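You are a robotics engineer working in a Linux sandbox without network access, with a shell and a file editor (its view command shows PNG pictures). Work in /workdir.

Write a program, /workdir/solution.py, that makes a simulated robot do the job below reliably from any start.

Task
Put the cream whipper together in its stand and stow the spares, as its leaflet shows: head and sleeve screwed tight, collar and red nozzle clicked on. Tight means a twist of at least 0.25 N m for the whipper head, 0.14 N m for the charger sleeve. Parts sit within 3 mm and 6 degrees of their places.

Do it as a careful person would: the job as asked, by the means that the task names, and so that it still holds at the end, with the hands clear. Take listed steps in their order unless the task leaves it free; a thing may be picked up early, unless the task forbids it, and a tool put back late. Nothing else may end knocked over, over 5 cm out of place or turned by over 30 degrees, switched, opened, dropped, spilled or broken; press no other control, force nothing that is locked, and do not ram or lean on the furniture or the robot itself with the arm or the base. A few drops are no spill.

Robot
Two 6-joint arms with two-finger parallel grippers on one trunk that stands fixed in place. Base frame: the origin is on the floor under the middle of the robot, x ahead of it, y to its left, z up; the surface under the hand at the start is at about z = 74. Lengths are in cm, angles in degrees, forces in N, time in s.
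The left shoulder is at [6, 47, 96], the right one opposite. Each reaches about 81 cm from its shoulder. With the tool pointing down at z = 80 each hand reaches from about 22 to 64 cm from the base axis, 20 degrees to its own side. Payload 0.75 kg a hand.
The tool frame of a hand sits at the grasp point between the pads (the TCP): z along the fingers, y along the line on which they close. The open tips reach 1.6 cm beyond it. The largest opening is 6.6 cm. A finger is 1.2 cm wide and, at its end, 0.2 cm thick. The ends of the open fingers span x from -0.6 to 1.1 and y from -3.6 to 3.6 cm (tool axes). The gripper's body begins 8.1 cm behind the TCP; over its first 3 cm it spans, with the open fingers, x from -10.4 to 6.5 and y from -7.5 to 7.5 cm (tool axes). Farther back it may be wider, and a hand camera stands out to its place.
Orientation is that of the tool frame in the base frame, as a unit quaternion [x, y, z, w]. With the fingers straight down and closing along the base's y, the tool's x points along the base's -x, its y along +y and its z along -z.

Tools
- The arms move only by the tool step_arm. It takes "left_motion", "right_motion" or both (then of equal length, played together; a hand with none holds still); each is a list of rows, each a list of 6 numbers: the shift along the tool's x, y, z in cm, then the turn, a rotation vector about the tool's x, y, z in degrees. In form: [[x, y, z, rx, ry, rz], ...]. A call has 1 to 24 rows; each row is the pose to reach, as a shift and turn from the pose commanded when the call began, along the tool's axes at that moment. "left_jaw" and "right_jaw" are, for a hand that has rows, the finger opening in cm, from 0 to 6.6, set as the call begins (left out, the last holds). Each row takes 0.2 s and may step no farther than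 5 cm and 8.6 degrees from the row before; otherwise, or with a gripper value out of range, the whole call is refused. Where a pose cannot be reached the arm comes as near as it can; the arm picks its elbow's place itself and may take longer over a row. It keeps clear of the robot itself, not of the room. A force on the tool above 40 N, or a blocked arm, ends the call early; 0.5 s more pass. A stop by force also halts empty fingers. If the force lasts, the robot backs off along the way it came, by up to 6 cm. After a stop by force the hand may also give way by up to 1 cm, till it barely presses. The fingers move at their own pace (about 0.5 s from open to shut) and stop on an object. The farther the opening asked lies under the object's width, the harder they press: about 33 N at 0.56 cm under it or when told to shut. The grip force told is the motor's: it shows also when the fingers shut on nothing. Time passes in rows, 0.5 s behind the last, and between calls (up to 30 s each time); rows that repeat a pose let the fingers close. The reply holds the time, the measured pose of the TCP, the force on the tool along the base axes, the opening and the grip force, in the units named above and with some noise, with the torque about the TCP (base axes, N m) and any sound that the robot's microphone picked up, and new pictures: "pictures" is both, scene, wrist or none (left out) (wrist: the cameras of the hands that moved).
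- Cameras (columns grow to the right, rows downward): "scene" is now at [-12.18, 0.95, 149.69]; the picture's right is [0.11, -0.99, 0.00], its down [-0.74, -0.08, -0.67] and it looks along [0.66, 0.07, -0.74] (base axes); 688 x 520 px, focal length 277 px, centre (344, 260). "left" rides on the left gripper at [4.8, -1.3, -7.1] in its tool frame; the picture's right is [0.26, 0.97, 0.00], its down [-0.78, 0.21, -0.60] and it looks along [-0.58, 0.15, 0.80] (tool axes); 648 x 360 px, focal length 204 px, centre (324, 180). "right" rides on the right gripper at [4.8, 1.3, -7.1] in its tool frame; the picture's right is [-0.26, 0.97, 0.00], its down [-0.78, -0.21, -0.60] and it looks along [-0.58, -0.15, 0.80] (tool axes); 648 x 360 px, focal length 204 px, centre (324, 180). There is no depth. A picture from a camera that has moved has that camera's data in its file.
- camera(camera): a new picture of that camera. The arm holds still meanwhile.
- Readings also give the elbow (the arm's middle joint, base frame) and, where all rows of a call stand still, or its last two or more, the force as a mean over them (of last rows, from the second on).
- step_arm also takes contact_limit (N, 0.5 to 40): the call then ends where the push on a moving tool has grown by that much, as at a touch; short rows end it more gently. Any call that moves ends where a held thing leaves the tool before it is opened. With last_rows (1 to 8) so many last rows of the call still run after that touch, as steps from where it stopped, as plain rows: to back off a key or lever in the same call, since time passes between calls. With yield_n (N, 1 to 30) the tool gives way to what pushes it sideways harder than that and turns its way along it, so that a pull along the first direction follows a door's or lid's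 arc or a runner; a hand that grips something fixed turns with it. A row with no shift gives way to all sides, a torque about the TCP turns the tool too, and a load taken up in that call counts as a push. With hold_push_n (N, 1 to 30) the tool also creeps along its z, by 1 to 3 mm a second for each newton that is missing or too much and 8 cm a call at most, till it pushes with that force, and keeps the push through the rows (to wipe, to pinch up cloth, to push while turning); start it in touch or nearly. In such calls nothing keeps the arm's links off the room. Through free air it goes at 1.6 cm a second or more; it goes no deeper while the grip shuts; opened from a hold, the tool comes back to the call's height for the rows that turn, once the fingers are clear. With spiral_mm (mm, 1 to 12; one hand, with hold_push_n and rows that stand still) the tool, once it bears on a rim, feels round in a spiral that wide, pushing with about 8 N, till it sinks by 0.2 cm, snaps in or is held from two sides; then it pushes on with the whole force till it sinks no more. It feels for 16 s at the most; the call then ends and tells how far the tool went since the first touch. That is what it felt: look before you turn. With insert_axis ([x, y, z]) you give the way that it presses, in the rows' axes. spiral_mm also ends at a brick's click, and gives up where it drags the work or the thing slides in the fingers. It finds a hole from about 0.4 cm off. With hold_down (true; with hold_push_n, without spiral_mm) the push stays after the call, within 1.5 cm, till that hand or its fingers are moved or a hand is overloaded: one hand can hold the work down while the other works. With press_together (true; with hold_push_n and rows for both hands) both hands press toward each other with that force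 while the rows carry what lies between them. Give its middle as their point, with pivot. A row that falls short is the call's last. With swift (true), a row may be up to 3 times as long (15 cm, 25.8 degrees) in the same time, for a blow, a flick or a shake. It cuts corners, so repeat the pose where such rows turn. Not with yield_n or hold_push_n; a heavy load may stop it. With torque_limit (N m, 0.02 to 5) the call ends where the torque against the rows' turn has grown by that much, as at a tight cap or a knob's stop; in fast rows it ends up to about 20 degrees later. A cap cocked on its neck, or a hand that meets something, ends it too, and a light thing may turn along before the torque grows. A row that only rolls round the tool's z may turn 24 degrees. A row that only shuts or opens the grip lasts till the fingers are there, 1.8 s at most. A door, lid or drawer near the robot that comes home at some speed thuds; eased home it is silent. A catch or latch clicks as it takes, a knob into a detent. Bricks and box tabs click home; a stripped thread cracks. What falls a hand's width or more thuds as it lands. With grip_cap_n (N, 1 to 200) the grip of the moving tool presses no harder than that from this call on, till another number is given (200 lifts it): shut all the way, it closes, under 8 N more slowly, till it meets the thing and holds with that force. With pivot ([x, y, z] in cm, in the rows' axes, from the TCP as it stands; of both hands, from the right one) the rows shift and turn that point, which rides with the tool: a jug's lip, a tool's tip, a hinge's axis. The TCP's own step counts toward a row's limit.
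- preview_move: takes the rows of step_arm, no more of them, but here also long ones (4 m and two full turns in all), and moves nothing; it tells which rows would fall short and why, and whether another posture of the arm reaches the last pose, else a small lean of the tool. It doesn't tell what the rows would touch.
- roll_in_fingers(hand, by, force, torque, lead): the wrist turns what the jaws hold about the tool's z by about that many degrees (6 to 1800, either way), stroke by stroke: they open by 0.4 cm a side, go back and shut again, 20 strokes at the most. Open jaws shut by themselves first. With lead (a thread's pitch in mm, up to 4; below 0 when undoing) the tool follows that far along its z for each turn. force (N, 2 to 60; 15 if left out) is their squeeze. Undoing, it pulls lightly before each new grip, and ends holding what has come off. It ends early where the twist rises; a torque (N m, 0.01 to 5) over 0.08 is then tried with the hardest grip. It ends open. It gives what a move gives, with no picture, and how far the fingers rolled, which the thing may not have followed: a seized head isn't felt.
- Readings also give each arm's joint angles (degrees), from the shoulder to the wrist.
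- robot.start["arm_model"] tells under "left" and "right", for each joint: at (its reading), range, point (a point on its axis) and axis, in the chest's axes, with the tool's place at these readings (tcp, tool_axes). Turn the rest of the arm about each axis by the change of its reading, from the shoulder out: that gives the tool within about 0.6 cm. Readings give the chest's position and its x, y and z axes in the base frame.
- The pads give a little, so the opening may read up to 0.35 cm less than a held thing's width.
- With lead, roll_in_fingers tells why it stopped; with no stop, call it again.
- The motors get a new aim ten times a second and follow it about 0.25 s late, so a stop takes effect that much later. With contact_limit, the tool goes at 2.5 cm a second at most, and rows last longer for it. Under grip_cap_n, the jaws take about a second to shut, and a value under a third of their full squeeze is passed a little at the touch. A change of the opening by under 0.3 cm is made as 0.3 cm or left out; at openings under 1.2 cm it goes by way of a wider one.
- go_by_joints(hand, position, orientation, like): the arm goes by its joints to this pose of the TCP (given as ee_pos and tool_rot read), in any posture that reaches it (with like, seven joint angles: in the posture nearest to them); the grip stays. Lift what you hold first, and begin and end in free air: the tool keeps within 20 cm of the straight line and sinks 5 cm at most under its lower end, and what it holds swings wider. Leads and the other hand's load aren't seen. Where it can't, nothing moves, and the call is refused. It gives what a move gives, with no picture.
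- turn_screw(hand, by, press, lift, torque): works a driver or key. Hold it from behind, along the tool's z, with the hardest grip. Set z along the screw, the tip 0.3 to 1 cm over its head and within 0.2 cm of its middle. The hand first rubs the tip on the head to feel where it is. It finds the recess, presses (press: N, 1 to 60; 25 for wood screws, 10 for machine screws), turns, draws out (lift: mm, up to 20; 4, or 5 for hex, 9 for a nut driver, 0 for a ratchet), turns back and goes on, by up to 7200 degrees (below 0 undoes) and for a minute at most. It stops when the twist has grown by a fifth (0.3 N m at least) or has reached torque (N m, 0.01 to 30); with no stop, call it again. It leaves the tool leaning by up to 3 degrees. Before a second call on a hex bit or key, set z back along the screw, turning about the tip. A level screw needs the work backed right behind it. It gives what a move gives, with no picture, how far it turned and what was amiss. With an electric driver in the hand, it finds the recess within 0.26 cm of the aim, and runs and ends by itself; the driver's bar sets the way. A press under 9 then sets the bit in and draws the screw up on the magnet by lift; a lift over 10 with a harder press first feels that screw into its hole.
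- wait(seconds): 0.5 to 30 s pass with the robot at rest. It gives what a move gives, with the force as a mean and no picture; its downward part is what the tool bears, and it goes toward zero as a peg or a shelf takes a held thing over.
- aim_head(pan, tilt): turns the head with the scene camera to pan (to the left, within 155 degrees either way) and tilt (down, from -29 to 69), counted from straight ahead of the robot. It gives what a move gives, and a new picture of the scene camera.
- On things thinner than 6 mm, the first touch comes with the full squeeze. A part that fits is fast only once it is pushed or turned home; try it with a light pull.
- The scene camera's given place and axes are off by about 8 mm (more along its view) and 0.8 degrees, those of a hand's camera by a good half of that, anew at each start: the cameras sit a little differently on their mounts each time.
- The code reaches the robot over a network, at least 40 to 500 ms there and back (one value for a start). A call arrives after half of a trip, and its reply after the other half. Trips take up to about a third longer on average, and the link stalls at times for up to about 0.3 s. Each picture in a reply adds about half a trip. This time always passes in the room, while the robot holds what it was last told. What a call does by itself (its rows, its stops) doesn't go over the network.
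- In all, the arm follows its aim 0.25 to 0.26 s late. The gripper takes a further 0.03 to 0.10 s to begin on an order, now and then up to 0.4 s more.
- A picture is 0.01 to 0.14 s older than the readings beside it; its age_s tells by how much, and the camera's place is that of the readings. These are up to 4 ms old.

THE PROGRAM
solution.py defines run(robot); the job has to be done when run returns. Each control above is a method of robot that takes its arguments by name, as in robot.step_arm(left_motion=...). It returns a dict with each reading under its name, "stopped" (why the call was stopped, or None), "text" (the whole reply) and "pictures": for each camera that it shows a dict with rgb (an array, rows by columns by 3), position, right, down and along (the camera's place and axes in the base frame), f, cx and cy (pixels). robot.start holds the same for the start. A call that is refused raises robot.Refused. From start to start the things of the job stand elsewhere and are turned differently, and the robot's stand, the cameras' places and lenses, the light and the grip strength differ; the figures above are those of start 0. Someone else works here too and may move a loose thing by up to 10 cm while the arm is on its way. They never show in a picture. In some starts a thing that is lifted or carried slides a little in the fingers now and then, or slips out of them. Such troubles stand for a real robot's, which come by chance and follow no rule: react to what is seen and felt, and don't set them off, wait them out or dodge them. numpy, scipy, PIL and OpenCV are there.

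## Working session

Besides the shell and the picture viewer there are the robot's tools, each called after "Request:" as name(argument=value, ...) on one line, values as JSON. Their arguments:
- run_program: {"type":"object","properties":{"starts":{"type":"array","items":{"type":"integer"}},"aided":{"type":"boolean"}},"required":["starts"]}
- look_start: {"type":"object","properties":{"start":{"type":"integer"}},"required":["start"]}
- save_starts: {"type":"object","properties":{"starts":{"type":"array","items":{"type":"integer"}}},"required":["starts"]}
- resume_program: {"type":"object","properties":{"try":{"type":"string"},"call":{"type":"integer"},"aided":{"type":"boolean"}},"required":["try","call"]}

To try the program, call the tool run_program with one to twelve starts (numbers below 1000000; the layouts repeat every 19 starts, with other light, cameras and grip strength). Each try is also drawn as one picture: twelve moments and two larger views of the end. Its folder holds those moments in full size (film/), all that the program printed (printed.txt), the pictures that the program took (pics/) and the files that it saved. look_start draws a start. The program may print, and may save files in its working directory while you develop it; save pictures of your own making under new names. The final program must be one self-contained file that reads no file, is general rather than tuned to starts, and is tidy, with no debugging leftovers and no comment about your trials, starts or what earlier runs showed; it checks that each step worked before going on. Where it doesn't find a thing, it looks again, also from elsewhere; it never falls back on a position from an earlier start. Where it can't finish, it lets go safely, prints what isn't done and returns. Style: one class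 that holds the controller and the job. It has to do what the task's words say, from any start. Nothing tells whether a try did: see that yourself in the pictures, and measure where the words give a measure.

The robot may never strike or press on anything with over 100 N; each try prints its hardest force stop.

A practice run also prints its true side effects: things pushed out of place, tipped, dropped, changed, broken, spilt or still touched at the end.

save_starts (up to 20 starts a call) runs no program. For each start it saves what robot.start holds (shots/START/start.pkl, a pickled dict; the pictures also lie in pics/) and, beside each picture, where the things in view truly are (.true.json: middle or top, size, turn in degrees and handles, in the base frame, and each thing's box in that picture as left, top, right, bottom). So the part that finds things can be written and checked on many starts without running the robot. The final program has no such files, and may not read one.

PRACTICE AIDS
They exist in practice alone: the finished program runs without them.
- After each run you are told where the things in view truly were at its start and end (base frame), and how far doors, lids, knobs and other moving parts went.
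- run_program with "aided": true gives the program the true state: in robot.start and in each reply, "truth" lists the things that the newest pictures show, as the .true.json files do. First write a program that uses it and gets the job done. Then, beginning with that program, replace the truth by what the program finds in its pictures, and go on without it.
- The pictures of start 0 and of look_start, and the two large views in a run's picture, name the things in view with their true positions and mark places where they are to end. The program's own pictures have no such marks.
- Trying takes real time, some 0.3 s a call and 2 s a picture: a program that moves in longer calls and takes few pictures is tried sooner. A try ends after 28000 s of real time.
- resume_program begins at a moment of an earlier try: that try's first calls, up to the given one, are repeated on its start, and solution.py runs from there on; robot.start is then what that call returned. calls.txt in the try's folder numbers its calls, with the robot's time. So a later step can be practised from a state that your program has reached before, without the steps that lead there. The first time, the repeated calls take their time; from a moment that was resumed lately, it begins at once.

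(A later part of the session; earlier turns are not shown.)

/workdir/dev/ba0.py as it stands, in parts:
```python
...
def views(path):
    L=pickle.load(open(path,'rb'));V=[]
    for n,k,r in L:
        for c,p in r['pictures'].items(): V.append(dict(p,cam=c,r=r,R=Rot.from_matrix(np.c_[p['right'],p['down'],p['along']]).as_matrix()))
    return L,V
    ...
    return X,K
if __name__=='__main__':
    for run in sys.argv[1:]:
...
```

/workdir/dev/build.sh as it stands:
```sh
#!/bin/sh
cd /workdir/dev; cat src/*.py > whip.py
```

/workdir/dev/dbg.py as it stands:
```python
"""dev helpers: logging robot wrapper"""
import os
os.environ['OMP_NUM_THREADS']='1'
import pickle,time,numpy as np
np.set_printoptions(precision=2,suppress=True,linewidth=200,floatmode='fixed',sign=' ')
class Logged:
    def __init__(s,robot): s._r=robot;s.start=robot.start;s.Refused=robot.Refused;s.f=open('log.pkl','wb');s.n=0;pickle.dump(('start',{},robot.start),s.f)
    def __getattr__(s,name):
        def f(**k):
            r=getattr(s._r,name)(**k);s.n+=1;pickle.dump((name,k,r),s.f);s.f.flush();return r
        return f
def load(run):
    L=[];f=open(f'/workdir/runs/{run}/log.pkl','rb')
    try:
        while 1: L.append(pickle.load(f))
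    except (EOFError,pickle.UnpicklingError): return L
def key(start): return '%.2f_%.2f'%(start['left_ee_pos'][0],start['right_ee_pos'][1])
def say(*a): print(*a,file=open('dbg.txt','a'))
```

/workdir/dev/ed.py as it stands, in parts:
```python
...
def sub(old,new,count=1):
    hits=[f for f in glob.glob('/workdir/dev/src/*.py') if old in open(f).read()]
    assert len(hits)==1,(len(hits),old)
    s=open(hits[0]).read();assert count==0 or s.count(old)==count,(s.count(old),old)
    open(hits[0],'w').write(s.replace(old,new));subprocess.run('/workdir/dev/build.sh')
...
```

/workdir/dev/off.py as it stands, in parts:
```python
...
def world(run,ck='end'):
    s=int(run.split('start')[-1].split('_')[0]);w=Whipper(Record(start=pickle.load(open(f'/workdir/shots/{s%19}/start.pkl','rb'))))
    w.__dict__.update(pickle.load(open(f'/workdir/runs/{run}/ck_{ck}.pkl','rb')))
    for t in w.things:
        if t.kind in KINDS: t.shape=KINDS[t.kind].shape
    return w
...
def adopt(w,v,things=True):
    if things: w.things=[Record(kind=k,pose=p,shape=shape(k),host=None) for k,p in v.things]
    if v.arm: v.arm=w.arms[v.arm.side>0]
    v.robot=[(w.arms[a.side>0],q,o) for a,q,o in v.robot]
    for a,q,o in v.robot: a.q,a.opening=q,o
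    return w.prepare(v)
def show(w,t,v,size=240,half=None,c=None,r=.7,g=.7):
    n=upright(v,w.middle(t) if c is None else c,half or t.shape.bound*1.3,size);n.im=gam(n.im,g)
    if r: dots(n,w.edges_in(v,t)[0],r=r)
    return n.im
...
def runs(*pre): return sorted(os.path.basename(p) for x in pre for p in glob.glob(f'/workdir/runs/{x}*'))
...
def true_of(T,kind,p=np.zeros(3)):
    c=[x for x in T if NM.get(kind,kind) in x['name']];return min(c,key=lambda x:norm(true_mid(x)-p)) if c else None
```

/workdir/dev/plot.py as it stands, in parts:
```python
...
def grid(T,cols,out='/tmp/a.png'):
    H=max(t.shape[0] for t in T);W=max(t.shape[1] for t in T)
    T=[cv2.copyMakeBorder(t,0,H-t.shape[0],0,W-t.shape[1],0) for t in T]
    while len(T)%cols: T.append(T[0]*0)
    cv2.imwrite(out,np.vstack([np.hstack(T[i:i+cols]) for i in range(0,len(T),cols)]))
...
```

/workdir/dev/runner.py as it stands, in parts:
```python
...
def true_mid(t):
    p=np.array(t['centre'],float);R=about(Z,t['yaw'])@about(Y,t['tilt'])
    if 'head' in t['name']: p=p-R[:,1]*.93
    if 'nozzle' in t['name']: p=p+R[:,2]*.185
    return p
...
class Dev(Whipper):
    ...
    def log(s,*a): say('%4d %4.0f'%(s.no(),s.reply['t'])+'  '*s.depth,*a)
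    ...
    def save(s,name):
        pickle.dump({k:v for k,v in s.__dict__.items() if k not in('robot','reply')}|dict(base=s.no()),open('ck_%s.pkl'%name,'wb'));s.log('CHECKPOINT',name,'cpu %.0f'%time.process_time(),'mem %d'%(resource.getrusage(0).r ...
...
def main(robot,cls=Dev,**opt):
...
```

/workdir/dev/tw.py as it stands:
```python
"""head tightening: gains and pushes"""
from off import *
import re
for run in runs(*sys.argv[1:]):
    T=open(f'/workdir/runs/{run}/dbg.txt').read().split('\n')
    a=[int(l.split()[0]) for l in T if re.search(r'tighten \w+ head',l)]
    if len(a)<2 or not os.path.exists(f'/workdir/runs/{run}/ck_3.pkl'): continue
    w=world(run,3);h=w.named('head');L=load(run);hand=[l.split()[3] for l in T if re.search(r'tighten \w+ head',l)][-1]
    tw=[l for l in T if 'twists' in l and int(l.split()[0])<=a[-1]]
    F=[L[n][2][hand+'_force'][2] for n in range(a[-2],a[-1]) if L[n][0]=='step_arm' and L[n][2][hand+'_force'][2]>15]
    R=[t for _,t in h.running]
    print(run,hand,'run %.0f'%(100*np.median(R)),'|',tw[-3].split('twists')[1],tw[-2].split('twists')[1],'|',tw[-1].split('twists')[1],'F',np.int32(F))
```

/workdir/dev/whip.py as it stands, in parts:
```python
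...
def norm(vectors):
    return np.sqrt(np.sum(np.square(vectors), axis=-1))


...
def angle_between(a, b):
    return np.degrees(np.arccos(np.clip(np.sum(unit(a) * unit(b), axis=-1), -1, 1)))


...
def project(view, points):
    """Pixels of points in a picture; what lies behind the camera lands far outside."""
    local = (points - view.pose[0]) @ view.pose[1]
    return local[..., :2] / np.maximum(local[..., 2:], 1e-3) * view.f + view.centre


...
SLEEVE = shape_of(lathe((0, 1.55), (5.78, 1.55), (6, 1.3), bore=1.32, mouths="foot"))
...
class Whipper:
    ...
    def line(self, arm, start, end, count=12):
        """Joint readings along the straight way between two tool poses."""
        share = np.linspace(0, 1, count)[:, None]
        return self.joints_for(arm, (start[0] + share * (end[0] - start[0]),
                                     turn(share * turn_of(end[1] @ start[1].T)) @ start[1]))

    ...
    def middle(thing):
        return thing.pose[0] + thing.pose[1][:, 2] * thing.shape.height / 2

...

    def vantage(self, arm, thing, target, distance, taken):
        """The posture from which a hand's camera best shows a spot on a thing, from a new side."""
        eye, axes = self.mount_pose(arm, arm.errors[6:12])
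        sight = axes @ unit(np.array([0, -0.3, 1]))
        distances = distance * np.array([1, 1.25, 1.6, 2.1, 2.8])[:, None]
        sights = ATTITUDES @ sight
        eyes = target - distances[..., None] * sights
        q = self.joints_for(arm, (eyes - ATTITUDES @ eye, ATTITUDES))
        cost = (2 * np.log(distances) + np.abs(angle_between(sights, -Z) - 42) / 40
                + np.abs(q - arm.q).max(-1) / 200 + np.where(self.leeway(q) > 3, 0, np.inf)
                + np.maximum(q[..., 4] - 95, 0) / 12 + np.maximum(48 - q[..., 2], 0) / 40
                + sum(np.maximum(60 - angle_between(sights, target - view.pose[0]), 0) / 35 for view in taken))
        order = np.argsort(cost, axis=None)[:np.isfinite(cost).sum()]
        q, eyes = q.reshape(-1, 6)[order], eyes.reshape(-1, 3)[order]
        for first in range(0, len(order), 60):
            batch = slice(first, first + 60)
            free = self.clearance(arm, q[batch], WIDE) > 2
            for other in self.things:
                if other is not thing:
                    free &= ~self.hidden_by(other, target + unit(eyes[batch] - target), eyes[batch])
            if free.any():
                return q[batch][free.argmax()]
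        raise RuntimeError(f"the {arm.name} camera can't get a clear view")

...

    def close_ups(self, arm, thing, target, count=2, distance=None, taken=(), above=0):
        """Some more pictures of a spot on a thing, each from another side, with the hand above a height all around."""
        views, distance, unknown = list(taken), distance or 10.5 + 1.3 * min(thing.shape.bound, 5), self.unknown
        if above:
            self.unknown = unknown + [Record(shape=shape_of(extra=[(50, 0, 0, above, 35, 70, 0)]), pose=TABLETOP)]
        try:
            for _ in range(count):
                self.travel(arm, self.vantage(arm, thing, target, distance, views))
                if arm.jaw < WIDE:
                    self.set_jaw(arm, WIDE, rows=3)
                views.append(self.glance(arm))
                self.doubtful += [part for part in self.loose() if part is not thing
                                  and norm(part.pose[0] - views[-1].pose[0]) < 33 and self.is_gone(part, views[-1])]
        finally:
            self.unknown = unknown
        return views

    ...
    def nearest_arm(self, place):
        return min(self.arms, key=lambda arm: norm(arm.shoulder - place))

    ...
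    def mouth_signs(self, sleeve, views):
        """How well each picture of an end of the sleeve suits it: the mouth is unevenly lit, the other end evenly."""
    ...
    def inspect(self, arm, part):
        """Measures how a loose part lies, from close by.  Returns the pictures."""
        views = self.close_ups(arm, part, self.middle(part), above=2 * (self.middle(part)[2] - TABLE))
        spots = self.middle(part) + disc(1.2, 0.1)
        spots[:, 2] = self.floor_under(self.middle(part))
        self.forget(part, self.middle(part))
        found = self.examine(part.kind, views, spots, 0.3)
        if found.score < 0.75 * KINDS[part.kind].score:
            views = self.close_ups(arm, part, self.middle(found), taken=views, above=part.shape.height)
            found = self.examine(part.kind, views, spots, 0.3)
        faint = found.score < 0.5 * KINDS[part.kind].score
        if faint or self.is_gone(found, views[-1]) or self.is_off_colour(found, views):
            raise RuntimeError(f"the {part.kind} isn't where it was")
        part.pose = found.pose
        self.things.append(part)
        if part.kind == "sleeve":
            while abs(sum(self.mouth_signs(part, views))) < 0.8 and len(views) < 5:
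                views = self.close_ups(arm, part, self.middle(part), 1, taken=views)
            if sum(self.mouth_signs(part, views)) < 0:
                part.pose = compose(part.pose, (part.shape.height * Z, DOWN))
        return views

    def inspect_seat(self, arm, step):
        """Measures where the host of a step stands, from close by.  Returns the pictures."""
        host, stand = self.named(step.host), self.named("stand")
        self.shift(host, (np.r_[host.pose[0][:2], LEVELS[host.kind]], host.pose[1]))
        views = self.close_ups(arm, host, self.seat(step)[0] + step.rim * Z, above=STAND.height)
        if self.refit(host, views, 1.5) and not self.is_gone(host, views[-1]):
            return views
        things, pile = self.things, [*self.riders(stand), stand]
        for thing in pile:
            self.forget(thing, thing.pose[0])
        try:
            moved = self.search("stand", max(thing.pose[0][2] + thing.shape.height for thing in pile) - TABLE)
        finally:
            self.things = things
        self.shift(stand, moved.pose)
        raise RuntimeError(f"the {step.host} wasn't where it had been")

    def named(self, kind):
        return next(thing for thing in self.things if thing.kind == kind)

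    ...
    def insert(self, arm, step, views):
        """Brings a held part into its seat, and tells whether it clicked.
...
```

```bash
cd /workdir; cat dev/off.py dev/plot.py; grep -n "mouth" runs/041_start*/dbg.txt runs/040_start*/dbg.txt | cut -c1-160
```

```text
"""offline replay helpers"""
from runner import *
from lab import upright,dots,label
from plot import *
import glob,sys
def world(run,ck='end'):
    s=int(run.split('start')[-1].split('_')[0]);w=Whipper(Record(start=pickle.load(open(f'/workdir/shots/{s%19}/start.pkl','rb'))))
    w.__dict__.update(pickle.load(open(f'/workdir/runs/{run}/ck_{ck}.pkl','rb')))
    for t in w.things:
        if t.kind in KINDS: t.shape=KINDS[t.kind].shape
    return w
def shape(k): return KINDS[k].shape if k in KINDS else dict(deck=DECK,leaflet=LEAFLET)[k]
def adopt(w,v,things=True):
    if things: w.things=[Record(kind=k,pose=p,shape=shape(k),host=None) for k,p in v.things]
    if v.arm: v.arm=w.arms[v.arm.side>0]
    v.robot=[(w.arms[a.side>0],q,o) for a,q,o in v.robot]
    for a,q,o in v.robot: a.q,a.opening=q,o
    return w.prepare(v)
def show(w,t,v,size=240,half=None,c=None,r=.7,g=.7):
    n=upright(v,w.middle(t) if c is None else c,half or t.shape.bound*1.3,size);n.im=gam(n.im,g)
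    if r: dots(n,w.edges_in(v,t)[0],r=r)
    return n.im
def gam(im,g=.65): return np.clip(255*(im/255.)**g,0,255).astype(np.uint8)
def runs(*pre): return sorted(os.path.basename(p) for x in pre for p in glob.glob(f'/workdir/runs/{x}*'))
def stock(run):
    """the survey of a run, with calibrated poses"""
    w=world(run,0 if os.path.exists(f'/workdir/runs/{run}/ck_0.pkl') else 'end');K=w.things;A=views(run);V=[adopt(w,v,False) for v in A[:21]]
    for v in V[:20]: v.pose=w.camera_pose(v)
    T={(t['name'],tuple(t['centre'])):t for v in V for t in v.truth};w.things=K[:1]
    return w,V,list(T.values()),K
def true_of(T,kind,p=np.zeros(3)):
    c=[x for x in T if NM.get(kind,kind) in x['name']];return min(c,key=lambda x:norm(true_mid(x)-p)) if c else None
import numpy as np,cv2
C=[(0,0,220),(0,150,0),(220,0,0),(0,140,220),(200,0,200),(150,150,0),(0,0,0),(120,120,120)]
def panel(series,title='',W=620,H=300,dots=False,eq=False):
    S=[(np.arange(len(s)),np.array(s,float)) if not isinstance(s,tuple) else (np.array(s[0],float),np.array(s[1],float)) for s in series]
    x0,x1=min(np.nanmin(s[0]) for s in S),max(np.nanmax(s[0]) for s in S);y0,y1=min(np.nanmin(s[1]) for s in S),max(np.nanmax(s[1]) for s in S)
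    x1+=1e-9;y1+=1e-9
    if eq:
        k=max((x1-x0)/(W-70),(y1-y0)/(H-50));x1=x0+k*(W-70);y1=y0+k*(H-50)
    im=np.full((H,W,3),255,np.uint8)
    f=lambda x,y:(int(55+(x-x0)/(x1-x0)*(W-70)),int(H-25-(y-y0)/(y1-y0)*(H-50)))
    def ticks(a,b):
        st=10**np.floor(np.log10((b-a)/3));st*=1 if (b-a)/st<9 else 2 if (b-a)/st<18 else 5
        return np.arange(np.ceil(a/st),np.floor(b/st)+1)*st
    for t in ticks(x0,x1): cv2.line(im,f(t,y0),f(t,y1),(225,)*3);cv2.putText(im,'%g'%t,(f(t,y0)[0]-10,H-8),0,.4,(0,0,0))
    for t in ticks(y0,y1): cv2.line(im,f(x0,t),f(x1,t),(225,)*3);cv2.putText(im,'%g'%round(t,6),(2,f(x0,t)[1]+4),0,.4,(0,0,0))
    for i,s in enumerate(S):
        P=[f(*p) for p in zip(*s) if np.isfinite(p).all()]
        if not dots: cv2.polylines(im,[np.array(P)],False,C[i%8],1,cv2.LINE_AA)
        for p in P: cv2.circle(im,p,2 if len(P)<400 else 1,C[i%8],-1)
    cv2.putText(im,title,(60,15),0,.5,(0,0,0));return im
def grid(T,cols,out='/tmp/a.png'):
    H=max(t.shape[0] for t in T);W=max(t.shape[1] for t in T)
    T=[cv2.copyMakeBorder(t,0,H-t.shape[0],0,W-t.shape[1],0) for t in T]
    while len(T)%cols: T.append(T[0]*0)
    cv2.imwrite(out,np.vstack([np.hstack(T[i:i+cols]) for i in range(0,len(T),cols)]))
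def topview(w,title='',k=4.0):
    im=np.full((int(62*k),int(112*k),3),255,np.uint8);f=lambda P:np.int32(np.stack([(54-P[...,1])*k,(80-P[...,0])*k],-1))
    for x in range(20,80,10): cv2.line(im,(0,int((80-x)*k)),(999,int((80-x)*k)),(230,)*3);cv2.putText(im,str(x),(0,int((80-x)*k)),0,.3,(0,0,0))
    for y in range(-50,51,10): cv2.line(im,(int((54-y)*k),0),(int((54-y)*k),999),(230,)*3)
    for t in w.things[1:]:
        for c in (t.pose[0]+t.shape.corners@t.pose[1].T).reshape(len(t.shape.solids),-1,3): cv2.polylines(im,[cv2.convexHull(f(c))],True,(150,150,150) if t.kind=='leaflet' else (0,0,0),1,cv2.LINE_AA)
        if t.kind not in('leaflet','stand','block') and 'bottle' not in t.kind: cv2.putText(im,t.kind[:3],tuple((f(w.middle(t))+[6,0]).tolist()),0,.35,(0,0,200),1,cv2.LINE_AA)
    cv2.putText(im,str(title),(20,14),0,.5,(200,0,0));return im
runs/041_start84/dbg.txt:225: 489 1089    mouth [ 1.56]
runs/041_start84/dbg.txt:226: 489 1089    mouth [ 1.56]
runs/041_start87/dbg.txt:222: 491 1107    mouth [ 1.38]
runs/041_start87/dbg.txt:223: 491 1107    mouth [ 1.38]
runs/041_start89/dbg.txt:221: 505 1236    mouth [ 0.32]
runs/041_start89/dbg.txt:222: 507 1242    mouth [ 0.32]
runs/041_start89/dbg.txt:223: 509 1247    mouth [ 0.32]
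runs/041_start89/dbg.txt:224: 511 1252    mouth [ 0.32  0.50]
runs/041_start89/dbg.txt:225: 511 1252    mouth [ 0.32  0.50]
runs/041_start90/dbg.txt:218: 474 1082    mouth [-1.44]
runs/041_start90/dbg.txt:219: 474 1082    mouth [-1.44]
runs/041_start94/dbg.txt:247: 549 1271    mouth [-1.35]
runs/041_start94/dbg.txt:248: 549 1271    mouth [-1.35]
runs/041_start94/dbg.txt:258: 572 1336    mouth [-3.26 -0.14]
runs/041_start94/dbg.txt:259: 572 1336    mouth [-3.26 -0.14]
runs/041_start97/dbg.txt:217: 460 1038    mouth [ 0.20]
runs/041_start97/dbg.txt:218: 462 1044    mouth [ 0.20]
runs/041_start97/dbg.txt:219: 464 1048    mouth [ 0.20 -0.27]
runs/041_start97/dbg.txt:220: 466 1053    mouth [ 0.20 -0.27]
runs/041_start97/dbg.txt:221: 466 1053    mouth [ 0.20 -0.27]
runs/041_start97/dbg.txt:264: 564 1245    mouth []
runs/041_start97/dbg.txt:265: 566 1250    mouth []
runs/041_start97/dbg.txt:266: 568 1253    mouth []
runs/041_start97/dbg.txt:267: 570 1258    mouth [ 1.32]
runs/041_start97/dbg.txt:268: 570 1258    mouth [ 1.32]
runs/040_start61/dbg.txt:241: 559 1216    mouth [-1.76]
runs/040_start61/dbg.txt:242: 559 1216    mouth [-1.76]
runs/040_start70/dbg.txt:296: 663 1637    mouth [ 0.28]
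runs/040_start70/dbg.txt:297: 666 1646    mouth [ 0.28]
runs/040_start70/dbg.txt:298: 668 1650    mouth [ 0.28]
runs/040_start70/dbg.txt:299: 670 1656    mouth [ 0.28  0.54]
runs/040_start70/dbg.txt:300: 670 1656    mouth [ 0.28  0.54]
runs/040_start73/dbg.txt:237: 529 1134      mouth [ 1.29]
runs/040_start73/dbg.txt:238: 529 1134      mouth [ 1.29]
runs/040_start73/dbg.txt:240: 533 1141    mouth []
runs/040_start73/dbg.txt:241: 536 1148    mouth [ 1.41]
runs/040_start73/dbg.txt:242: 536 1148    mouth [ 1.41]
runs/040_start78/dbg.txt:219: 484 1114    mouth [ 1.23]
runs/040_start78/dbg.txt:220: 484 1114    mouth [ 1.23]
runs/040_start80/dbg.txt:241: 541 1222    mouth [-1.78]
runs/040_start80/dbg.txt:242: 541 1222    mouth [-1.78]
```

```bash
cd /workdir; ./py dev/tw.py 038 039 040 2>&1 | cut -c1-260 | head -40; for r in runs/04[01]_* runs/039_*; do echo -n "$r "; grep -B1 "tighten .* sleeve .*->" $r/dbg.txt | grep twists | sed 's/.*twists//' | tr '\n' '|'; grep -B40 -m1 "tighten .* sleeve" $r/dbg.txt | grep twists | tail -3 | sed 's/.*twists//' | tr '\n' ';'; echo; done
```

```text
038_start53 left run 16 |  31 36 41  31 31 |  42 57 F [ 26  28]
038_start74 left run 17 |  23 24 32 23  21 |  32 38 48 42 47 49 47 50 F [ 22  27  26  24  25  25  25  25]
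038_start82 left run 16 |  19 29 38 28  31 |  31 31 52 48 F [ 22  23  23  25]
038_start85 right run 15 |  15 20 11  31 28 36 32 |  55 55 F [ 26  27]
039_start57 left run 18 |  22 13 40 23  29 |  43 37 48 53 F [ 23  20  24  26]
039_start58 left run 16 |  30 34 37 37  41 34 37 |  46 63 F [ 27  27]
039_start60 left run 19 |  39 45 36 37  23 |  46 51 F [ 26  25]
039_start86 left run 14 |  25 32 35 24  31 27 27 |  38 42 39 43 44 43 43 45 38 F [ 24  26  25  25  25  25  26  26  22]
040_start61 right run 19 |  31 49  34 37 |  70 77 F [ 30  29]
040_start68 left run 12 |  25 24 26 24  22 20 |  29 40 39 50 F [ 24  25  30  32]
040_start70 left run 18 |  30 26 37 35  31 31 39 |  35 56 63 F [ 24  32  30]
040_start73 left run 13 |  42 39  22 38 |  41 41 60 F [ 26  29  31]
040_start78 left run 13 |  32 26 36  19 |  46 56 F [ 27  25]
040_start80 right run 19 |  39  41 39 |  63 78 F [ 26  28]
runs/040_start61  23 16 19 18 24 25 25 23 22 37 42 41 40 46| 12 23; 16 22; 15 21;
runs/040_start68 
runs/040_start70  16 14 18 12 11 13 15 22 21 27 28 30 35 40| 13 21 28; 14 18 26; 9 22;
runs/040_start73  19 19 13 14 14 12 19 18 22 26 26 32 29 39 46| 15 12 16; 14 19 19; 11 15;
runs/040_start78  18 20 20 22 37 32 38| 7 13 20 16; 16 11 15 14; 12 8 14 15;
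runs/040_start80  26 20 25 24 25 21 27 26 41 41| 8 23; 14 25; 9 17;
runs/041_start84  12 15 13 5 16 20 26 26 30 32| 10 11 9 8; 10 11 8 12; 10 8;
runs/041_start87  11 11 9 12 11 13 22 24 31 35| 11 9 12 14; 11 8 15 16; 10 10;
runs/041_start89  15 16 10 16 15 16 23 26 29 33 33 26 37 50| 11 15 26; 14 18 24; 18 17 21;
runs/041_start90  16 11 14 13 17 24 27 28 17 26 32 36| 13 17 12 13; 15 13 16 12; 15 13;
runs/041_start94  12 13 14 16 19 23 27 36 32 38| 19 18 13 14; 13 14 10 14; 11 14;
runs/041_start97  18 22 30 31 39| 13 11 15 14; 19 11 15 17; 13 13;
runs/039_start57  13 14 18 18 19 21 24 25 27 36 37| 15 14 18 18; 14 12 15 20; 16 15;
runs/039_start58  19 19 19 22 27 27 37 42| 16 9 18 17; 16 9 15 17; 18 14;
runs/039_start59 
runs/039_start60  10 14 11 15 19 26 28 36 36 35 46| 16 17 17 19; 14 12 18 9; 14 16;
runs/039_start61 
runs/039_start86  12 7 11 10 16 21 21 25 32| 11 16 11 8; 12 16 13 16; 9 16;
```

```bash
cd /workdir; cat > dev/mouth.py <<'E'
"""views of the sleeve's ends, with the truth"""
from off import *
def cases(*pre):
    for run in runs(*pre):
        if not os.path.exists(f'/workdir/runs/{run}/views.pkl') or not os.path.exists(f'/workdir/runs/{run}/ck_7.pkl'): continue
        w=world(run,7);A=views(run)
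        for i,v in enumerate(A):
            if 'inspect' in v.why and v.arm:
                nxt=[u for u in A[i:i+7] if u.why and ('pick' in u.why or 'inspect_seat' in u.why)]
                if not nxt: continue
                p=[p for k,p in nxt[0].things if k=='sleeve']
                t=true_of(v.truth,'sleeve')
                if not p or t is None: continue
                s=Record(kind='sleeve',shape=SLEEVE,pose=p[0],host=None)
                if norm(w.middle(s)-true_mid(t))>1.5 or abs(angle_between(s.pose[1][:,2],Z)-90)>10 or norm(v.pose[0]-w.middle(s))>32: continue
                if norm(project(v,w.middle(s))-v.centre+[0,61])>40: continue
                yield run,w,adopt(w,v),s,t
if __name__=='__main__':
    T=[]
    for run,w,v,s,t in cases(*sys.argv[1:]):
        w.things=[x for x in w.things if x.kind!='sleeve']
        ang=angle_between(v.pose[0]-w.middle(s),s.pose[1][:,2])
        im=show(w,s,v,200,r=0);sg=w.mouth_signs(s,[v])
        cv2.putText(im,'%s %d a%d %s'%(run[-2:],v.no,ang,np.round(sg,2)),(2,12),0,.4,(0,0,255));T.append(im)
    grid(T[:30],6)
E
cd dev; ../py mouth.py 041_start97 041_start89 040_start70 041_start94
```

```text
Traceback (most recent call last):
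  File "/workdir/dev/mouth.py", line 25, in <module>
    grid(T[:30],6)
    ~~~~^^^^^^^^^^
  File "/workdir/dev/plot.py", line 22, in grid
    H=max(t.shape[0] for t in T);W=max(t.shape[1] for t in T)
ValueError: max() iterable argument is empty
```

View /tmp/a.png

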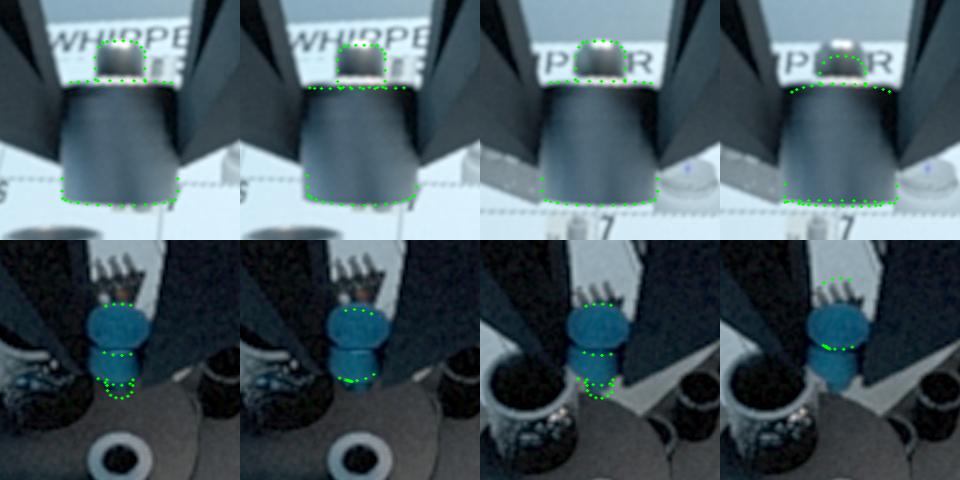

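```bash
cd /workdir/dev; ../py - <<'E'
from off import *
A=views('041_start97')
for v in A:
    if 455<v.no<475 or 558<v.no<575: print(v.no,v.why,[k for k,p in v.things if k=='sleeve'],true_of(v.truth,'sleeve') is not None)
E
```

```text
Traceback (most recent call last):
  File "<stdin>", line 2, in <module>
  File "/workdir/dev/runner.py", line 105, in views
    L=[];f=open((run if run=='.' else f'/workdir/runs/{run}')+'/views.pkl','rb')
           ~~~~^^^^^^^^^^^^^^^^^^^^^^^^^^^^^^^^^^^^^^^^^^^^^^^^^^^^^^^^^^^^^^^^^
FileNotFoundError: [Errno 2] No such file or directory: '/workdir/runs/041_start97/views.pkl'
```

```bash
cd /workdir; ls -la runs/041_start97 | head -40; ls runs/*/views.pkl 2>/dev/null | tr '\n' ' '; echo; for r in runs/04*; do echo -n "$r:$(ls $r/pics 2>/dev/null | wc -l) "; done; ls runs/042_start105/pics | head -8; cat runs/042_start105/pics/$(ls runs/042_start105/pics | grep json | sed -n 30p)
```

```text
total 13032
drwxr-xr-x   2 agent agent    4096 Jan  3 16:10 .
drwxr-xr-x 106 agent agent    4096 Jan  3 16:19 ..
-rw-r--r--   1 agent agent   18114 Jan  1  1970 calls.txt
-rw-r--r--   1 agent agent  427860 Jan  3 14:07 ck_0.pkl
-rw-r--r--   1 agent agent  428334 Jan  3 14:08 ck_1.pkl
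-rw-r--r--   1 agent agent  433649 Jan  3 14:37 ck_10.pkl
-rw-r--r--   1 agent agent  433903 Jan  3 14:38 ck_11.pkl
-rw-r--r--   1 agent agent  434312 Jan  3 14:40 ck_12.pkl
-rw-r--r--   1 agent agent  428767 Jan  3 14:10 ck_2.pkl
-rw-r--r--   1 agent agent  430162 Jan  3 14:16 ck_3.pkl
-rw-r--r--   1 agent agent  430439 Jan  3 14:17 ck_4.pkl
-rw-r--r--   1 agent agent  430879 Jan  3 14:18 ck_5.pkl
-rw-r--r--   1 agent agent  431211 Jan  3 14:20 ck_6.pkl
-rw-r--r--   1 agent agent  431529 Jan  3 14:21 ck_7.pkl
-rw-r--r--   1 agent agent  433168 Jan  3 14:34 ck_8.pkl
-rw-r--r--   1 agent agent  433487 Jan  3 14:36 ck_9.pkl
-rw-r--r--   1 agent agent  434567 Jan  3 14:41 ck_end.pkl
-rw-r--r--   1 agent agent   33053 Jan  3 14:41 dbg.txt
-rw-r--r--   1 agent agent 1196093 Jan  1  1970 film.png
-rw-r--r--   1 agent agent 5995707 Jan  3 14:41 log.pkl
-rw-r--r--   1 agent agent      47 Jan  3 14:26 printed.txt
-rw-r--r--   1 agent agent      94 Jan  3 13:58 solution.py
runs/034_start39/views.pkl runs/034_start43/views.pkl runs/034_start54/views.pkl runs/035_start39/views.pkl runs/035_start44/views.pkl runs/035_start49/views.pkl runs/036_start47/views.pkl runs/038_start51/views.pkl 
runs/040_start61:0 runs/040_start68:0 runs/040_start70:0 runs/040_start73:0 runs/040_start78:0 runs/040_start80:0 runs/041_start84:0 runs/041_start87:0 runs/041_start89:0 runs/041_start90:0 runs/041_start94:0 runs/041_start97:0 runs/042_start100:286 runs/042_start101:284 runs/042_start102:336 runs/042_start103:330 runs/042_start104:304 runs/042_start105:340 000_left.json
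000_left.png
000_right.json
000_right.png
000_scene.json
000_scene.png
001_scene.json
001_scene.png
{"position": [59.93, 37.98, 88.92], "right": [-0.901, -0.4226, 0.0981], "down": [-0.1675, 0.5476, 0.8198], "along": [-0.4002, 0.7222, -0.5641], "f": 204.5, "cx": 324.0, "cy": 180.0, "age_s": 0.091}
```

```bash
cd /workdir/dev; cat ed.py; ../py - <<'E'
from ed import *
sub("def vantage(self, arm, thing, target, distance, taken):\n        \"\"\"The posture from which a hand's camera best shows a spot on a thing, from a new side.\"\"\"",
    "def vantage(self, arm, thing, target, distance, taken, along):\n        \"\"\"The posture from which a hand's camera best shows a spot on a thing: from a new side, and along a line.\"\"\"")
sub("""                + np.maximum(q[..., 4] - 95, 0) / 12 + np.maximum(48 - q[..., 2], 0) / 40
""","""                + np.maximum(q[..., 4] - 95, 0) / 12 + np.maximum(48 - q[..., 2], 0) / 40 - 5 * np.abs(sights @ along)
""")
sub("def close_ups(self, arm, thing, target, count=2, distance=None, taken=(), above=0):","def close_ups(self, arm, thing, target, count=2, distance=None, taken=(), above=0, along=(0, 0, 0)):")
sub("self.vantage(arm, thing, target, distance, views))","self.vantage(arm, thing, target, distance, views, along))")
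sub("views = self.close_ups(arm, part, self.middle(part), 1, taken=views)","views = self.close_ups(arm, part, self.middle(part), 1, taken=views, along=part.pose[1][:, 2])")
E
sh build.sh; awk 'length>120' whip.py; cat > /workdir/solution.py <<'E'
import sys;sys.path.insert(0,'/workdir/dev')
from runner import *
class M(Dev):
    def do(s,step):
        p=s.named('sleeve');a=s.nearest_arm(p.pose[0]);V=s.inspect(a,p)[:2]
        V=s.close_ups(a,p,s.middle(p),4,taken=V,along=p.pose[1][:,2])
        s.log('each',[(int(angle_between(v.pose[0]-s.middle(p),p.pose[1][:,2])),np.round(s.mouth_signs(p,[v]),2)) for v in V])
        s.save('m');raise SystemExit
def run(robot): main(robot,M)
E
```

```text
import glob,subprocess
def sub(old,new,count=1):
    hits=[f for f in glob.glob('/workdir/dev/src/*.py') if old in open(f).read()]
    assert len(hits)==1,(len(hits),old)
    s=open(hits[0]).read();assert count==0 or s.count(old)==count,(s.count(old),old)
    open(hits[0],'w').write(s.replace(old,new));subprocess.run('/workdir/dev/build.sh')
def method(name,new):
    import re
    pat=re.compile(r'(    @staticmethod\n)?    def '+name+r'\(.*?(?=\n    (?:def |@|# ---)|\n\ndef |\Z)',re.S)
    hits=[f for f in glob.glob('/workdir/dev/src/*.py') if re.search(r'^    def '+name+r'\(',open(f).read(),re.M)]
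    assert len(hits)==1,(hits,name)
    s=open(hits[0]).read();m=[m for m in pat.finditer(s) if s[m.start()-1]=='\n'][0]
    open(hits[0],'w').write(s[:m.start()]+new.strip('\n')+'\n'+s[m.end():] if new else s[:m.start()-1]+s[m.end():]);subprocess.run('/workdir/dev/build.sh')
```

Request:
run_program(starts=[97,89,70,94,63,78], aided=true)

```text
start 97: the program ran to its end; ended at 236 s after 96 calls; force stops 0; side effects: none; picture: runs/043_start97/film.png
truly, at the start (base frame, cm): whipper stand middle [47.6, 2.1, 76.3], turned -91.0 degrees; whipper flask middle [43.6, 18.4, 79.7], turned 176.0 degrees; neck seal middle [31.8, 11.8, 74.5], turned 49.0 degrees; valve pin middle [37.5, -16.5, 74.8], turned -154.0 degrees; white nozzle middle [44.1, -33.9, 75.1], turned 94.0 degrees; blue nozzle middle [45.5, -17.3, 75.1], turned -20.0 degrees; cream charger middle [34.4, -9.9, 77.2], turned 20.0 degrees; cream charger middle [30.0, -15.6, 77.2], turned 41.0 degrees; cream charger middle [29.0, -2.6, 77.2], turned 144.0 degrees; cream charger middle [37.2, -33.0, 77.2], turned 159.0 degrees; whipper head middle [52.5, 29.5, 76.6], turned 139.0 degrees; valve collar middle [44.1, 29.4, 75.0], turned -165.0 degrees; red nozzle middle [25.8, 24.2, 74.8], turned -109.0 degrees; charger sleeve middle [36.9, -1.7, 75.5], turned 160.0 degrees; charger block middle [39.0, -27.0, 76.0], turned -90.0 degrees; cacao liqueur bottle middle [39.0, -41.0, 82.0], turned -90.0 degrees
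truly, at the end (base frame, cm): whipper stand middle [47.6, 2.1, 76.3], turned -91.0 degrees; whipper flask middle [43.6, 18.4, 79.7], turned 176.0 degrees; neck seal middle [31.8, 11.8, 74.5], turned 49.0 degrees; valve pin middle [37.5, -16.5, 74.8], turned -154.0 degrees; white nozzle middle [44.1, -33.9, 75.1], turned 94.0 degrees; blue nozzle middle [45.5, -17.3, 75.1], turned -20.0 degrees; cream charger middle [34.4, -9.9, 77.2], turned 20.0 degrees; cream charger middle [30.0, -15.6, 77.2], turned 41.0 degrees; cream charger middle [29.0, -2.6, 77.2], turned 144.0 degrees; cream charger middle [37.2, -33.0, 77.2], turned 159.0 degrees; whipper head middle [52.5, 29.5, 76.6], turned 139.0 degrees; valve collar middle [44.1, 29.4, 75.0], turned -165.0 degrees; red nozzle middle [25.8, 24.2, 74.8], turned -109.0 degrees; charger sleeve middle [36.9, -1.7, 75.5], turned 160.0 degrees; blue curacao bottle middle [39.0, -49.5, 82.0], turned -90.0 degrees; cacao liqueur bottle middle [39.0, -41.0, 82.0], turned -90.0 degrees

start 89: the program ran to its end; ended at 250 s after 95 calls; force stops 0; side effects: none; picture: runs/043_start89/film.png
truly, at the start (base frame, cm): whipper stand middle [51.6, 3.1, 76.3], turned -86.0 degrees; whipper flask middle [31.6, 26.3, 79.7], turned 15.0 degrees; neck seal middle [39.8, 19.6, 74.5], turned -98.0 degrees; valve pin middle [49.2, -30.2, 74.8], turned -54.0 degrees; white nozzle middle [40.9, -5.6, 75.1], turned -119.0 degrees; blue nozzle middle [34.8, 37.8, 75.1], turned -94.0 degrees; cream charger middle [42.1, 0.1, 77.2], turned -70.0 degrees; cream charger middle [28.3, -9.1, 77.2], turned 119.0 degrees; cream charger middle [32.5, -1.7, 77.2], turned -114.0 degrees; cream charger middle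 [44.8, -29.3, 77.2], turned 36.0 degrees; whipper head middle [50.7, 22.2, 76.6], turned 9.0 degrees; valve collar middle [39.2, 34.5, 75.0], turned -128.0 degrees; red nozzle middle [40.4, 9.8, 74.8], turned -94.0 degrees; charger sleeve middle [56.6, -15.3, 75.5], turned -23.0 degrees; cacao liqueur bottle middle [44.0, -36.0, 82.0], turned -90.0 degrees; white rum bottle middle [53.0, -36.0, 82.0], turned -90.0 degrees
truly, at the end (base frame, cm): whipper stand middle [51.6, 3.1, 76.3], turned -86.0 degrees; whipper flask middle [31.6, 26.3, 79.7], turned 15.0 degrees; neck seal middle [39.8, 19.6, 74.5], turned -98.0 degrees; white nozzle middle [40.9, -5.6, 75.1], turned -119.0 degrees; blue nozzle middle [34.8, 37.8, 75.1], turned -94.0 degrees; cream charger middle [42.1, 0.1, 77.2], turned -70.0 degrees; cream charger middle [28.3, -9.1, 77.2], turned 119.0 degrees; cream charger middle [32.5, -1.7, 77.2], turned -114.0 degrees; cream charger middle [44.8, -29.3, 77.2], turned 36.0 degrees; whipper head middle [50.7, 22.2, 76.6], turned 9.0 degrees; valve collar middle [39.2, 34.5, 75.0], turned -128.0 degrees; red nozzle middle [40.4, 9.8, 74.8], turned -94.0 degrees; charger sleeve middle [56.6, -15.3, 75.5], turned -23.0 degrees; brass jigger middle [34.0, -44.5, 77.7], turned -90.0 degrees; blue curacao bottle middle [44.0, -44.5, 82.0], turned -90.0 degrees; cacao liqueur bottle middle [44.0, -36.0, 82.0], turned -90.0 degrees

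start 70: the program ran to its end; ended at 251 s after 94 calls; force stops 0; side effects: none; picture: runs/043_start70/film.png
truly, at the start (base frame, cm): whipper stand middle [51.6, 3.1, 76.3], turned -86.0 degrees; whipper flask middle [31.6, 26.3, 79.7], turned 15.0 degrees; neck seal middle [39.8, 19.6, 74.5], turned -98.0 degrees; valve pin middle [49.2, -30.2, 74.8], turned -54.0 degrees; white nozzle middle [40.9, -5.6, 75.1], turned -119.0 degrees; blue nozzle middle [34.7, 37.8, 75.1], turned -94.0 degrees; cream charger middle [42.1, 0.2, 77.2], turned -70.0 degrees; cream charger middle [28.3, -9.0, 77.2], turned 119.0 degrees; cream charger middle [32.5, -1.7, 77.2], turned -114.0 degrees; cream charger middle [44.8, -29.3, 77.2], turned 36.0 degrees; whipper head middle [50.7, 22.2, 76.6], turned 9.0 degrees; valve collar middle [39.2, 34.5, 75.0], turned -128.0 degrees; red nozzle middle [40.4, 9.9, 74.8], turned -94.0 degrees; charger sleeve middle [56.6, -15.3, 75.5], turned -23.0 degrees; cacao liqueur bottle middle [44.0, -36.0, 82.0], turned -90.0 degrees; charger block middle [44.0, -22.0, 76.0], turned -90.0 degrees
truly, at the end (base frame, cm): whipper stand middle [51.6, 3.1, 76.3], turned -86.0 degrees; whipper flask middle [31.6, 26.3, 79.7], turned 15.0 degrees; neck seal middle [39.8, 19.6, 74.5], turned -98.0 degrees; white nozzle middle [40.9, -5.6, 75.1], turned -119.0 degrees; blue nozzle middle [34.7, 37.8, 75.1], turned -94.0 degrees; cream charger middle [42.1, 0.2, 77.2], turned -70.0 degrees; cream charger middle [28.3, -9.0, 77.2], turned 119.0 degrees; cream charger middle [32.5, -1.7, 77.2], turned -114.0 degrees; cream charger middle [44.8, -29.3, 77.2], turned 36.0 degrees; whipper head middle [50.7, 22.2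, 76.6], turned 9.0 degrees; valve collar middle [39.2, 34.5, 75.0], turned -128.0 degrees; red nozzle middle [40.4, 9.9, 74.8], turned -94.0 degrees; charger sleeve middle [56.6, -15.3, 75.5], turned -23.0 degrees; brass jigger middle [34.0, -44.5, 77.7], turned -90.0 degrees; blue curacao bottle middle [44.0, -44.5, 82.0], turned -90.0 degrees; cacao liqueur bottle middle [44.0, -36.0, 82.0], turned -90.0 degrees

start 94: the program ran to its end; ended at 214 s after 89 calls; force stops 0; side effects: none; picture: runs/043_start94/film.png
truly, at the start (base frame, cm): whipper stand middle [48.9, 12.3, 76.3], turned -89.0 degrees; whipper flask middle [39.2, 39.4, 79.7], turned 135.0 degrees; neck seal middle [30.0, 35.7, 74.5], turned -75.0 degrees; valve pin middle [46.5, -5.0, 74.8], turned -1.0 degrees; white nozzle middle [30.4, 23.6, 75.1], turned -138.0 degrees; blue nozzle middle [34.2, 18.8, 75.1], turned -122.0 degrees; cream charger middle [63.1, -12.7, 77.2], turned 174.0 degrees; cream charger middle [61.8, -17.2, 77.2], turned 42.0 degrees; cream charger middle [31.4, 6.1, 77.2], turned -160.0 degrees; cream charger middle [36.6, 0.8, 77.2], turned 157.0 degrees; whipper head middle [50.1, 41.4, 76.6], turned -140.0 degrees; valve collar middle [36.5, 8.5, 75.0], turned -3.0 degrees; red nozzle middle [33.2, -3.1, 74.8], turned 94.0 degrees; charger sleeve middle [36.7, -23.8, 75.5], turned 61.0 degrees; charger block middle [41.9, -11.2, 76.0], turned -84.0 degrees; cacao liqueur bottle middle [44.0, -31.0, 82.0], turned -90.0 degrees
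truly, at the end (base frame, cm): whipper stand middle [48.9, 12.3, 76.3], turned -89.0 degrees; whipper flask middle [39.2, 39.4, 79.7], turned 135.0 degrees; neck seal middle [30.0, 35.7, 74.5], turned -75.0 degrees; valve pin middle [46.5, -5.0, 74.8], turned -1.0 degrees; white nozzle middle [30.4, 23.6, 75.1], turned -138.0 degrees; blue nozzle middle [34.2, 18.8, 75.1], turned -122.0 degrees; cream charger middle [63.1, -12.7, 77.2], turned 174.0 degrees; cream charger middle [61.8, -17.2, 77.2], turned 42.0 degrees; cream charger middle [31.4, 6.1, 77.2], turned -160.0 degrees; cream charger middle [36.6, 0.8, 77.2], turned 157.0 degrees; whipper head middle [50.1, 41.4, 76.6], turned -140.0 degrees; valve collar middle [36.5, 8.5, 75.0], turned -3.0 degrees; red nozzle middle [33.2, -3.1, 74.8], turned 94.0 degrees; charger sleeve middle [36.7, -23.8, 75.5], turned 61.0 degrees; brass jigger middle [34.0, -39.5, 77.7], turned -90.0 degrees; blue curacao bottle middle [44.0, -39.5, 82.0], turned -90.0 degrees

start 63: the program ran to its end; ended at 208 s after 83 calls; force stops 0; side effects: none; picture: runs/043_start63/film.png
truly, at the start (base frame, cm): whipper stand middle [43.1, 5.8, 76.3], turned -89.0 degrees; whipper flask middle [51.8, 23.1, 79.7], turned -45.0 degrees; neck seal middle [54.3, 35.1, 74.5], turned -72.0 degrees; valve pin middle [37.3, -26.4, 74.8], turned -51.0 degrees; white nozzle middle [50.1, -14.1, 75.1], turned -60.0 degrees; blue nozzle middle [40.8, 20.4, 75.1], turned 19.0 degrees; cream charger middle [54.9, -14.8, 77.2], turned -107.0 degrees; cream charger middle [32.7, -30.9, 77.2], turned 142.0 degrees; cream charger middle [52.2, 10.7, 77.2], turned -130.0 degrees; cream charger middle [30.8, -20.8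, 78.2], turned 110.0 degrees; whipper head middle [32.1, 28.4, 76.6], turned 11.0 degrees; valve collar middle [42.1, 29.2, 75.0], turned -83.0 degrees; red nozzle middle [32.9, 14.7, 74.8], turned -167.0 degrees; charger sleeve middle [33.0, -7.5, 75.5], turned -119.0 degrees; charger block middle [41.4, -20.7, 76.0], turned -89.0 degrees; cacao liqueur bottle middle [44.0, -36.0, 82.0], turned -90.0 degrees
truly, at the end (base frame, cm): whipper stand middle [43.1, 5.8, 76.3], turned -89.0 degrees; whipper flask middle [51.8, 23.1, 79.7], turned -45.0 degrees; neck seal middle [54.3, 35.1, 74.5], turned -72.0 degrees; valve pin middle [37.3, -26.4, 74.8], turned -51.0 degrees; white nozzle middle [50.1, -14.1, 75.1], turned -60.0 degrees; blue nozzle middle [40.8, 20.4, 75.1], turned 19.0 degrees; cream charger middle [54.9, -14.8, 77.2], turned -107.0 degrees; cream charger middle [32.7, -30.9, 77.2], turned 142.0 degrees; cream charger middle [52.2, 10.7, 77.2], turned -130.0 degrees; cream charger middle [30.8, -20.8, 78.2], turned 110.0 degrees; whipper head middle [32.1, 28.4, 76.6], turned 11.0 degrees; valve collar middle [42.1, 29.2, 75.0], turned -83.0 degrees; red nozzle middle [32.9, 14.7, 74.8], turned -167.0 degrees; charger sleeve middle [33.0, -7.5, 75.5], turned -119.0 degrees; brass jigger middle [34.0, -44.5, 77.7], turned -90.0 degrees; blue curacao bottle middle [44.0, -44.5, 82.0], turned -90.0 degrees

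start 78: the program ran to its end; ended at 234 s after 94 calls; force stops 0; side effects: none; picture: runs/043_start78/film.png
truly, at the start (base frame, cm): whipper stand middle [47.6, 2.1, 76.3], turned -91.0 degrees; whipper flask middle [43.6, 18.4, 79.7], turned 176.0 degrees; neck seal middle [31.8, 11.8, 74.5], turned 49.0 degrees; valve pin middle [37.5, -16.5, 74.8], turned -154.0 degrees; white nozzle middle [44.1, -33.9, 75.1], turned 94.0 degrees; blue nozzle middle [45.5, -17.3, 75.1], turned -20.0 degrees; cream charger middle [34.4, -9.9, 77.2], turned 20.0 degrees; cream charger middle [30.0, -15.6, 77.2], turned 41.0 degrees; cream charger middle [29.0, -2.6, 77.2], turned 144.0 degrees; cream charger middle [37.2, -33.0, 77.2], turned 159.0 degrees; whipper head middle [52.5, 29.5, 76.6], turned 139.0 degrees; valve collar middle [44.1, 29.4, 75.0], turned -165.0 degrees; red nozzle middle [25.8, 24.2, 74.8], turned -109.0 degrees; charger sleeve middle [36.9, -1.7, 75.5], turned 160.0 degrees; whipper leaflet middle [64.8, 1.1, 87.3], turned -90.0 degrees; charger block middle [39.0, -27.0, 76.0], turned -90.0 degrees
truly, at the end (base frame, cm): whipper stand middle [47.6, 2.1, 76.3], turned -91.0 degrees; whipper flask middle [43.6, 18.4, 79.7], turned 176.0 degrees; neck seal middle [31.8, 11.8, 74.5], turned 49.0 degrees; valve pin middle [37.5, -16.5, 74.8], turned -154.0 degrees; white nozzle middle [44.1, -33.9, 75.1], turned 94.0 degrees; blue nozzle middle [45.5, -17.3, 75.1], turned -20.0 degrees; cream charger middle [34.4, -9.9, 77.2], turned 20.0 degrees; cream charger middle [30.0, -15.6, 77.2], turned 41.0 degrees; cream charger middle [29.0, -2.6, 77.2], turned 144.0 degrees; cream charger middle [37.2, -33.0,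 77.2], turned 159.0 degrees; whipper head middle [52.5, 29.5, 76.6], turned 139.0 degrees; valve collar middle [44.1, 29.4, 75.0], turned -165.0 degrees; red nozzle middle [25.8, 24.2, 74.8], turned -109.0 degrees; charger sleeve middle [36.9, -1.7, 75.5], turned 160.0 degrees; blue curacao bottle middle [39.0, -49.5, 82.0], turned -90.0 degrees; cacao liqueur bottle middle [39.0, -41.0, 82.0], turned -90.0 degrees
```

```bash
cd /workdir; cat solution.py | head; grep -h "each\|mouth" runs/043_*/dbg.txt | cut -c1-260; cat > dev/mouth.py <<'E'
"""views of the sleeve's ends"""
from off import *
T=[]
for run in runs(*sys.argv[1:]):
    w=world(run,'m');s=w.named('sleeve');K=w.things;A=views(run)
    V=[adopt(w,v,False) for v in A if 'do' in v.why and 'inspect' not in v.why]
    for v in V:
        ang=angle_between(v.pose[0]-w.middle(s),s.pose[1][:,2])
        im=show(w,s,v,210,r=0);sg=w.mouth_signs(s,[v])
        cv2.putText(im,'%s a%d %s'%(run[-2:],ang,np.round(sg,2)),(2,12),0,.45,(0,0,255));T.append(im)
grid(T,4)
E
cd dev; ../py mouth.py 043
```

```text
import sys;sys.path.insert(0,'/workdir/dev')
from runner import *
class M(Dev):
    def do(s,step):
        p=s.named('sleeve');a=s.nearest_arm(p.pose[0]);V=s.inspect(a,p)[:2]
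        V=s.close_ups(a,p,s.middle(p),4,taken=V,along=p.pose[1][:,2])
        s.log('each',[(int(angle_between(v.pose[0]-s.middle(p),p.pose[1][:,2])),np.round(s.mouth_signs(p,[v]),2)) for v in V])
        s.save('m');raise SystemExit
def run(robot): main(robot,M)
  73  181    mouth [ 1.90]
  73  181    mouth [ 1.90]
  82  202    mouth [ 1.90]
  82  202    mouth []
  82  202    mouth [ 0.62]
  82  202    mouth [ 0.41]
  82  202    mouth [ 1.84]
  82  202    mouth [ 1.95]
  82  202 each [(131, array([ 1.90])), (84, array([], dtype=float64)), (55, array([ 0.62])), (54, array([ 0.41])), (136, array([ 1.84])), (130, array([ 1.95]))]
  79  212    mouth [-0.04]
  81  216    mouth [-0.04  0.62]
  83  220    mouth [-0.04  0.62  0.31]
  83  220    mouth [-0.04  0.62  0.31]
  93  245    mouth []
  93  245    mouth [-0.04]
  93  245    mouth [ 0.58]
  93  245    mouth [ 0.32]
  93  245    mouth []
  93  245    mouth [ 0.46]
  93  245 each [(83, array([], dtype=float64)), (49, array([-0.04])), (20, array([ 0.58])), (25, array([ 0.32])), (119, array([], dtype=float64)), (39, array([ 0.46]))]
  82  199    mouth [ 1.38]
  82  199    mouth [ 1.38]
  92  226    mouth []
  92  226    mouth [ 1.38]
  92  226    mouth [ 2.02]
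  92  226    mouth [ 0.10]
  92  226    mouth [ 0.05]
  92  226    mouth [ 2.08]
  92  226 each [(62, array([], dtype=float64)), (130, array([ 1.38])), (153, array([ 2.02])), (44, array([ 0.10])), (40, array([ 0.05])), (143, array([ 2.08]))]
  79  208    mouth [ 0.29]
  81  212    mouth [ 0.29  0.20]
  83  216    mouth [ 0.29  0.20  0.44]
  83  216    mouth [ 0.29  0.20  0.44]
  94  243    mouth []
  94  243    mouth [ 0.29]
  94  243    mouth [ 0.52]
  94  243    mouth [ 1.44]
  94  243    mouth [ 1.41]
  94  243    mouth [ 0.19]
  94  243 each [(69, array([], dtype=float64)), (58, array([ 0.29])), (21, array([ 0.52])), (135, array([ 1.44])), (135, array([ 1.41])), (26, array([ 0.19]))]
  77  183    mouth [-1.28]
  77  183    mouth [-1.28]
  87  207    mouth []
  87  207    mouth [ 1.28]
  87  207    mouth [ 0.14]
  87  207    mouth [-0.19]
  87  207    mouth [ 1.71]
  87  207    mouth [ 1.55]
  87  207 each [(104, array([], dtype=float64)), (129, array([ 1.28])), (32, array([ 0.14])), (33, array([-0.19])), (145, array([ 1.71])), (135, array([ 1.55]))]
  83  200    mouth [ 1.54]
  83  200    mouth [ 1.54]
  94  229    mouth [ 1.54]
  94  229    mouth []
  94  229    mouth [ 1.73]
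  94  229    mouth [ 0.34]
  94  229    mouth [ 0.05]
  94  229    mouth [ 2.01]
  94  229 each [(129, array([ 1.54])), (62, array([], dtype=float64)), (149, array([ 1.73])), (40, array([ 0.34])), (45, array([ 0.05])), (143, array([ 2.01]))]
```

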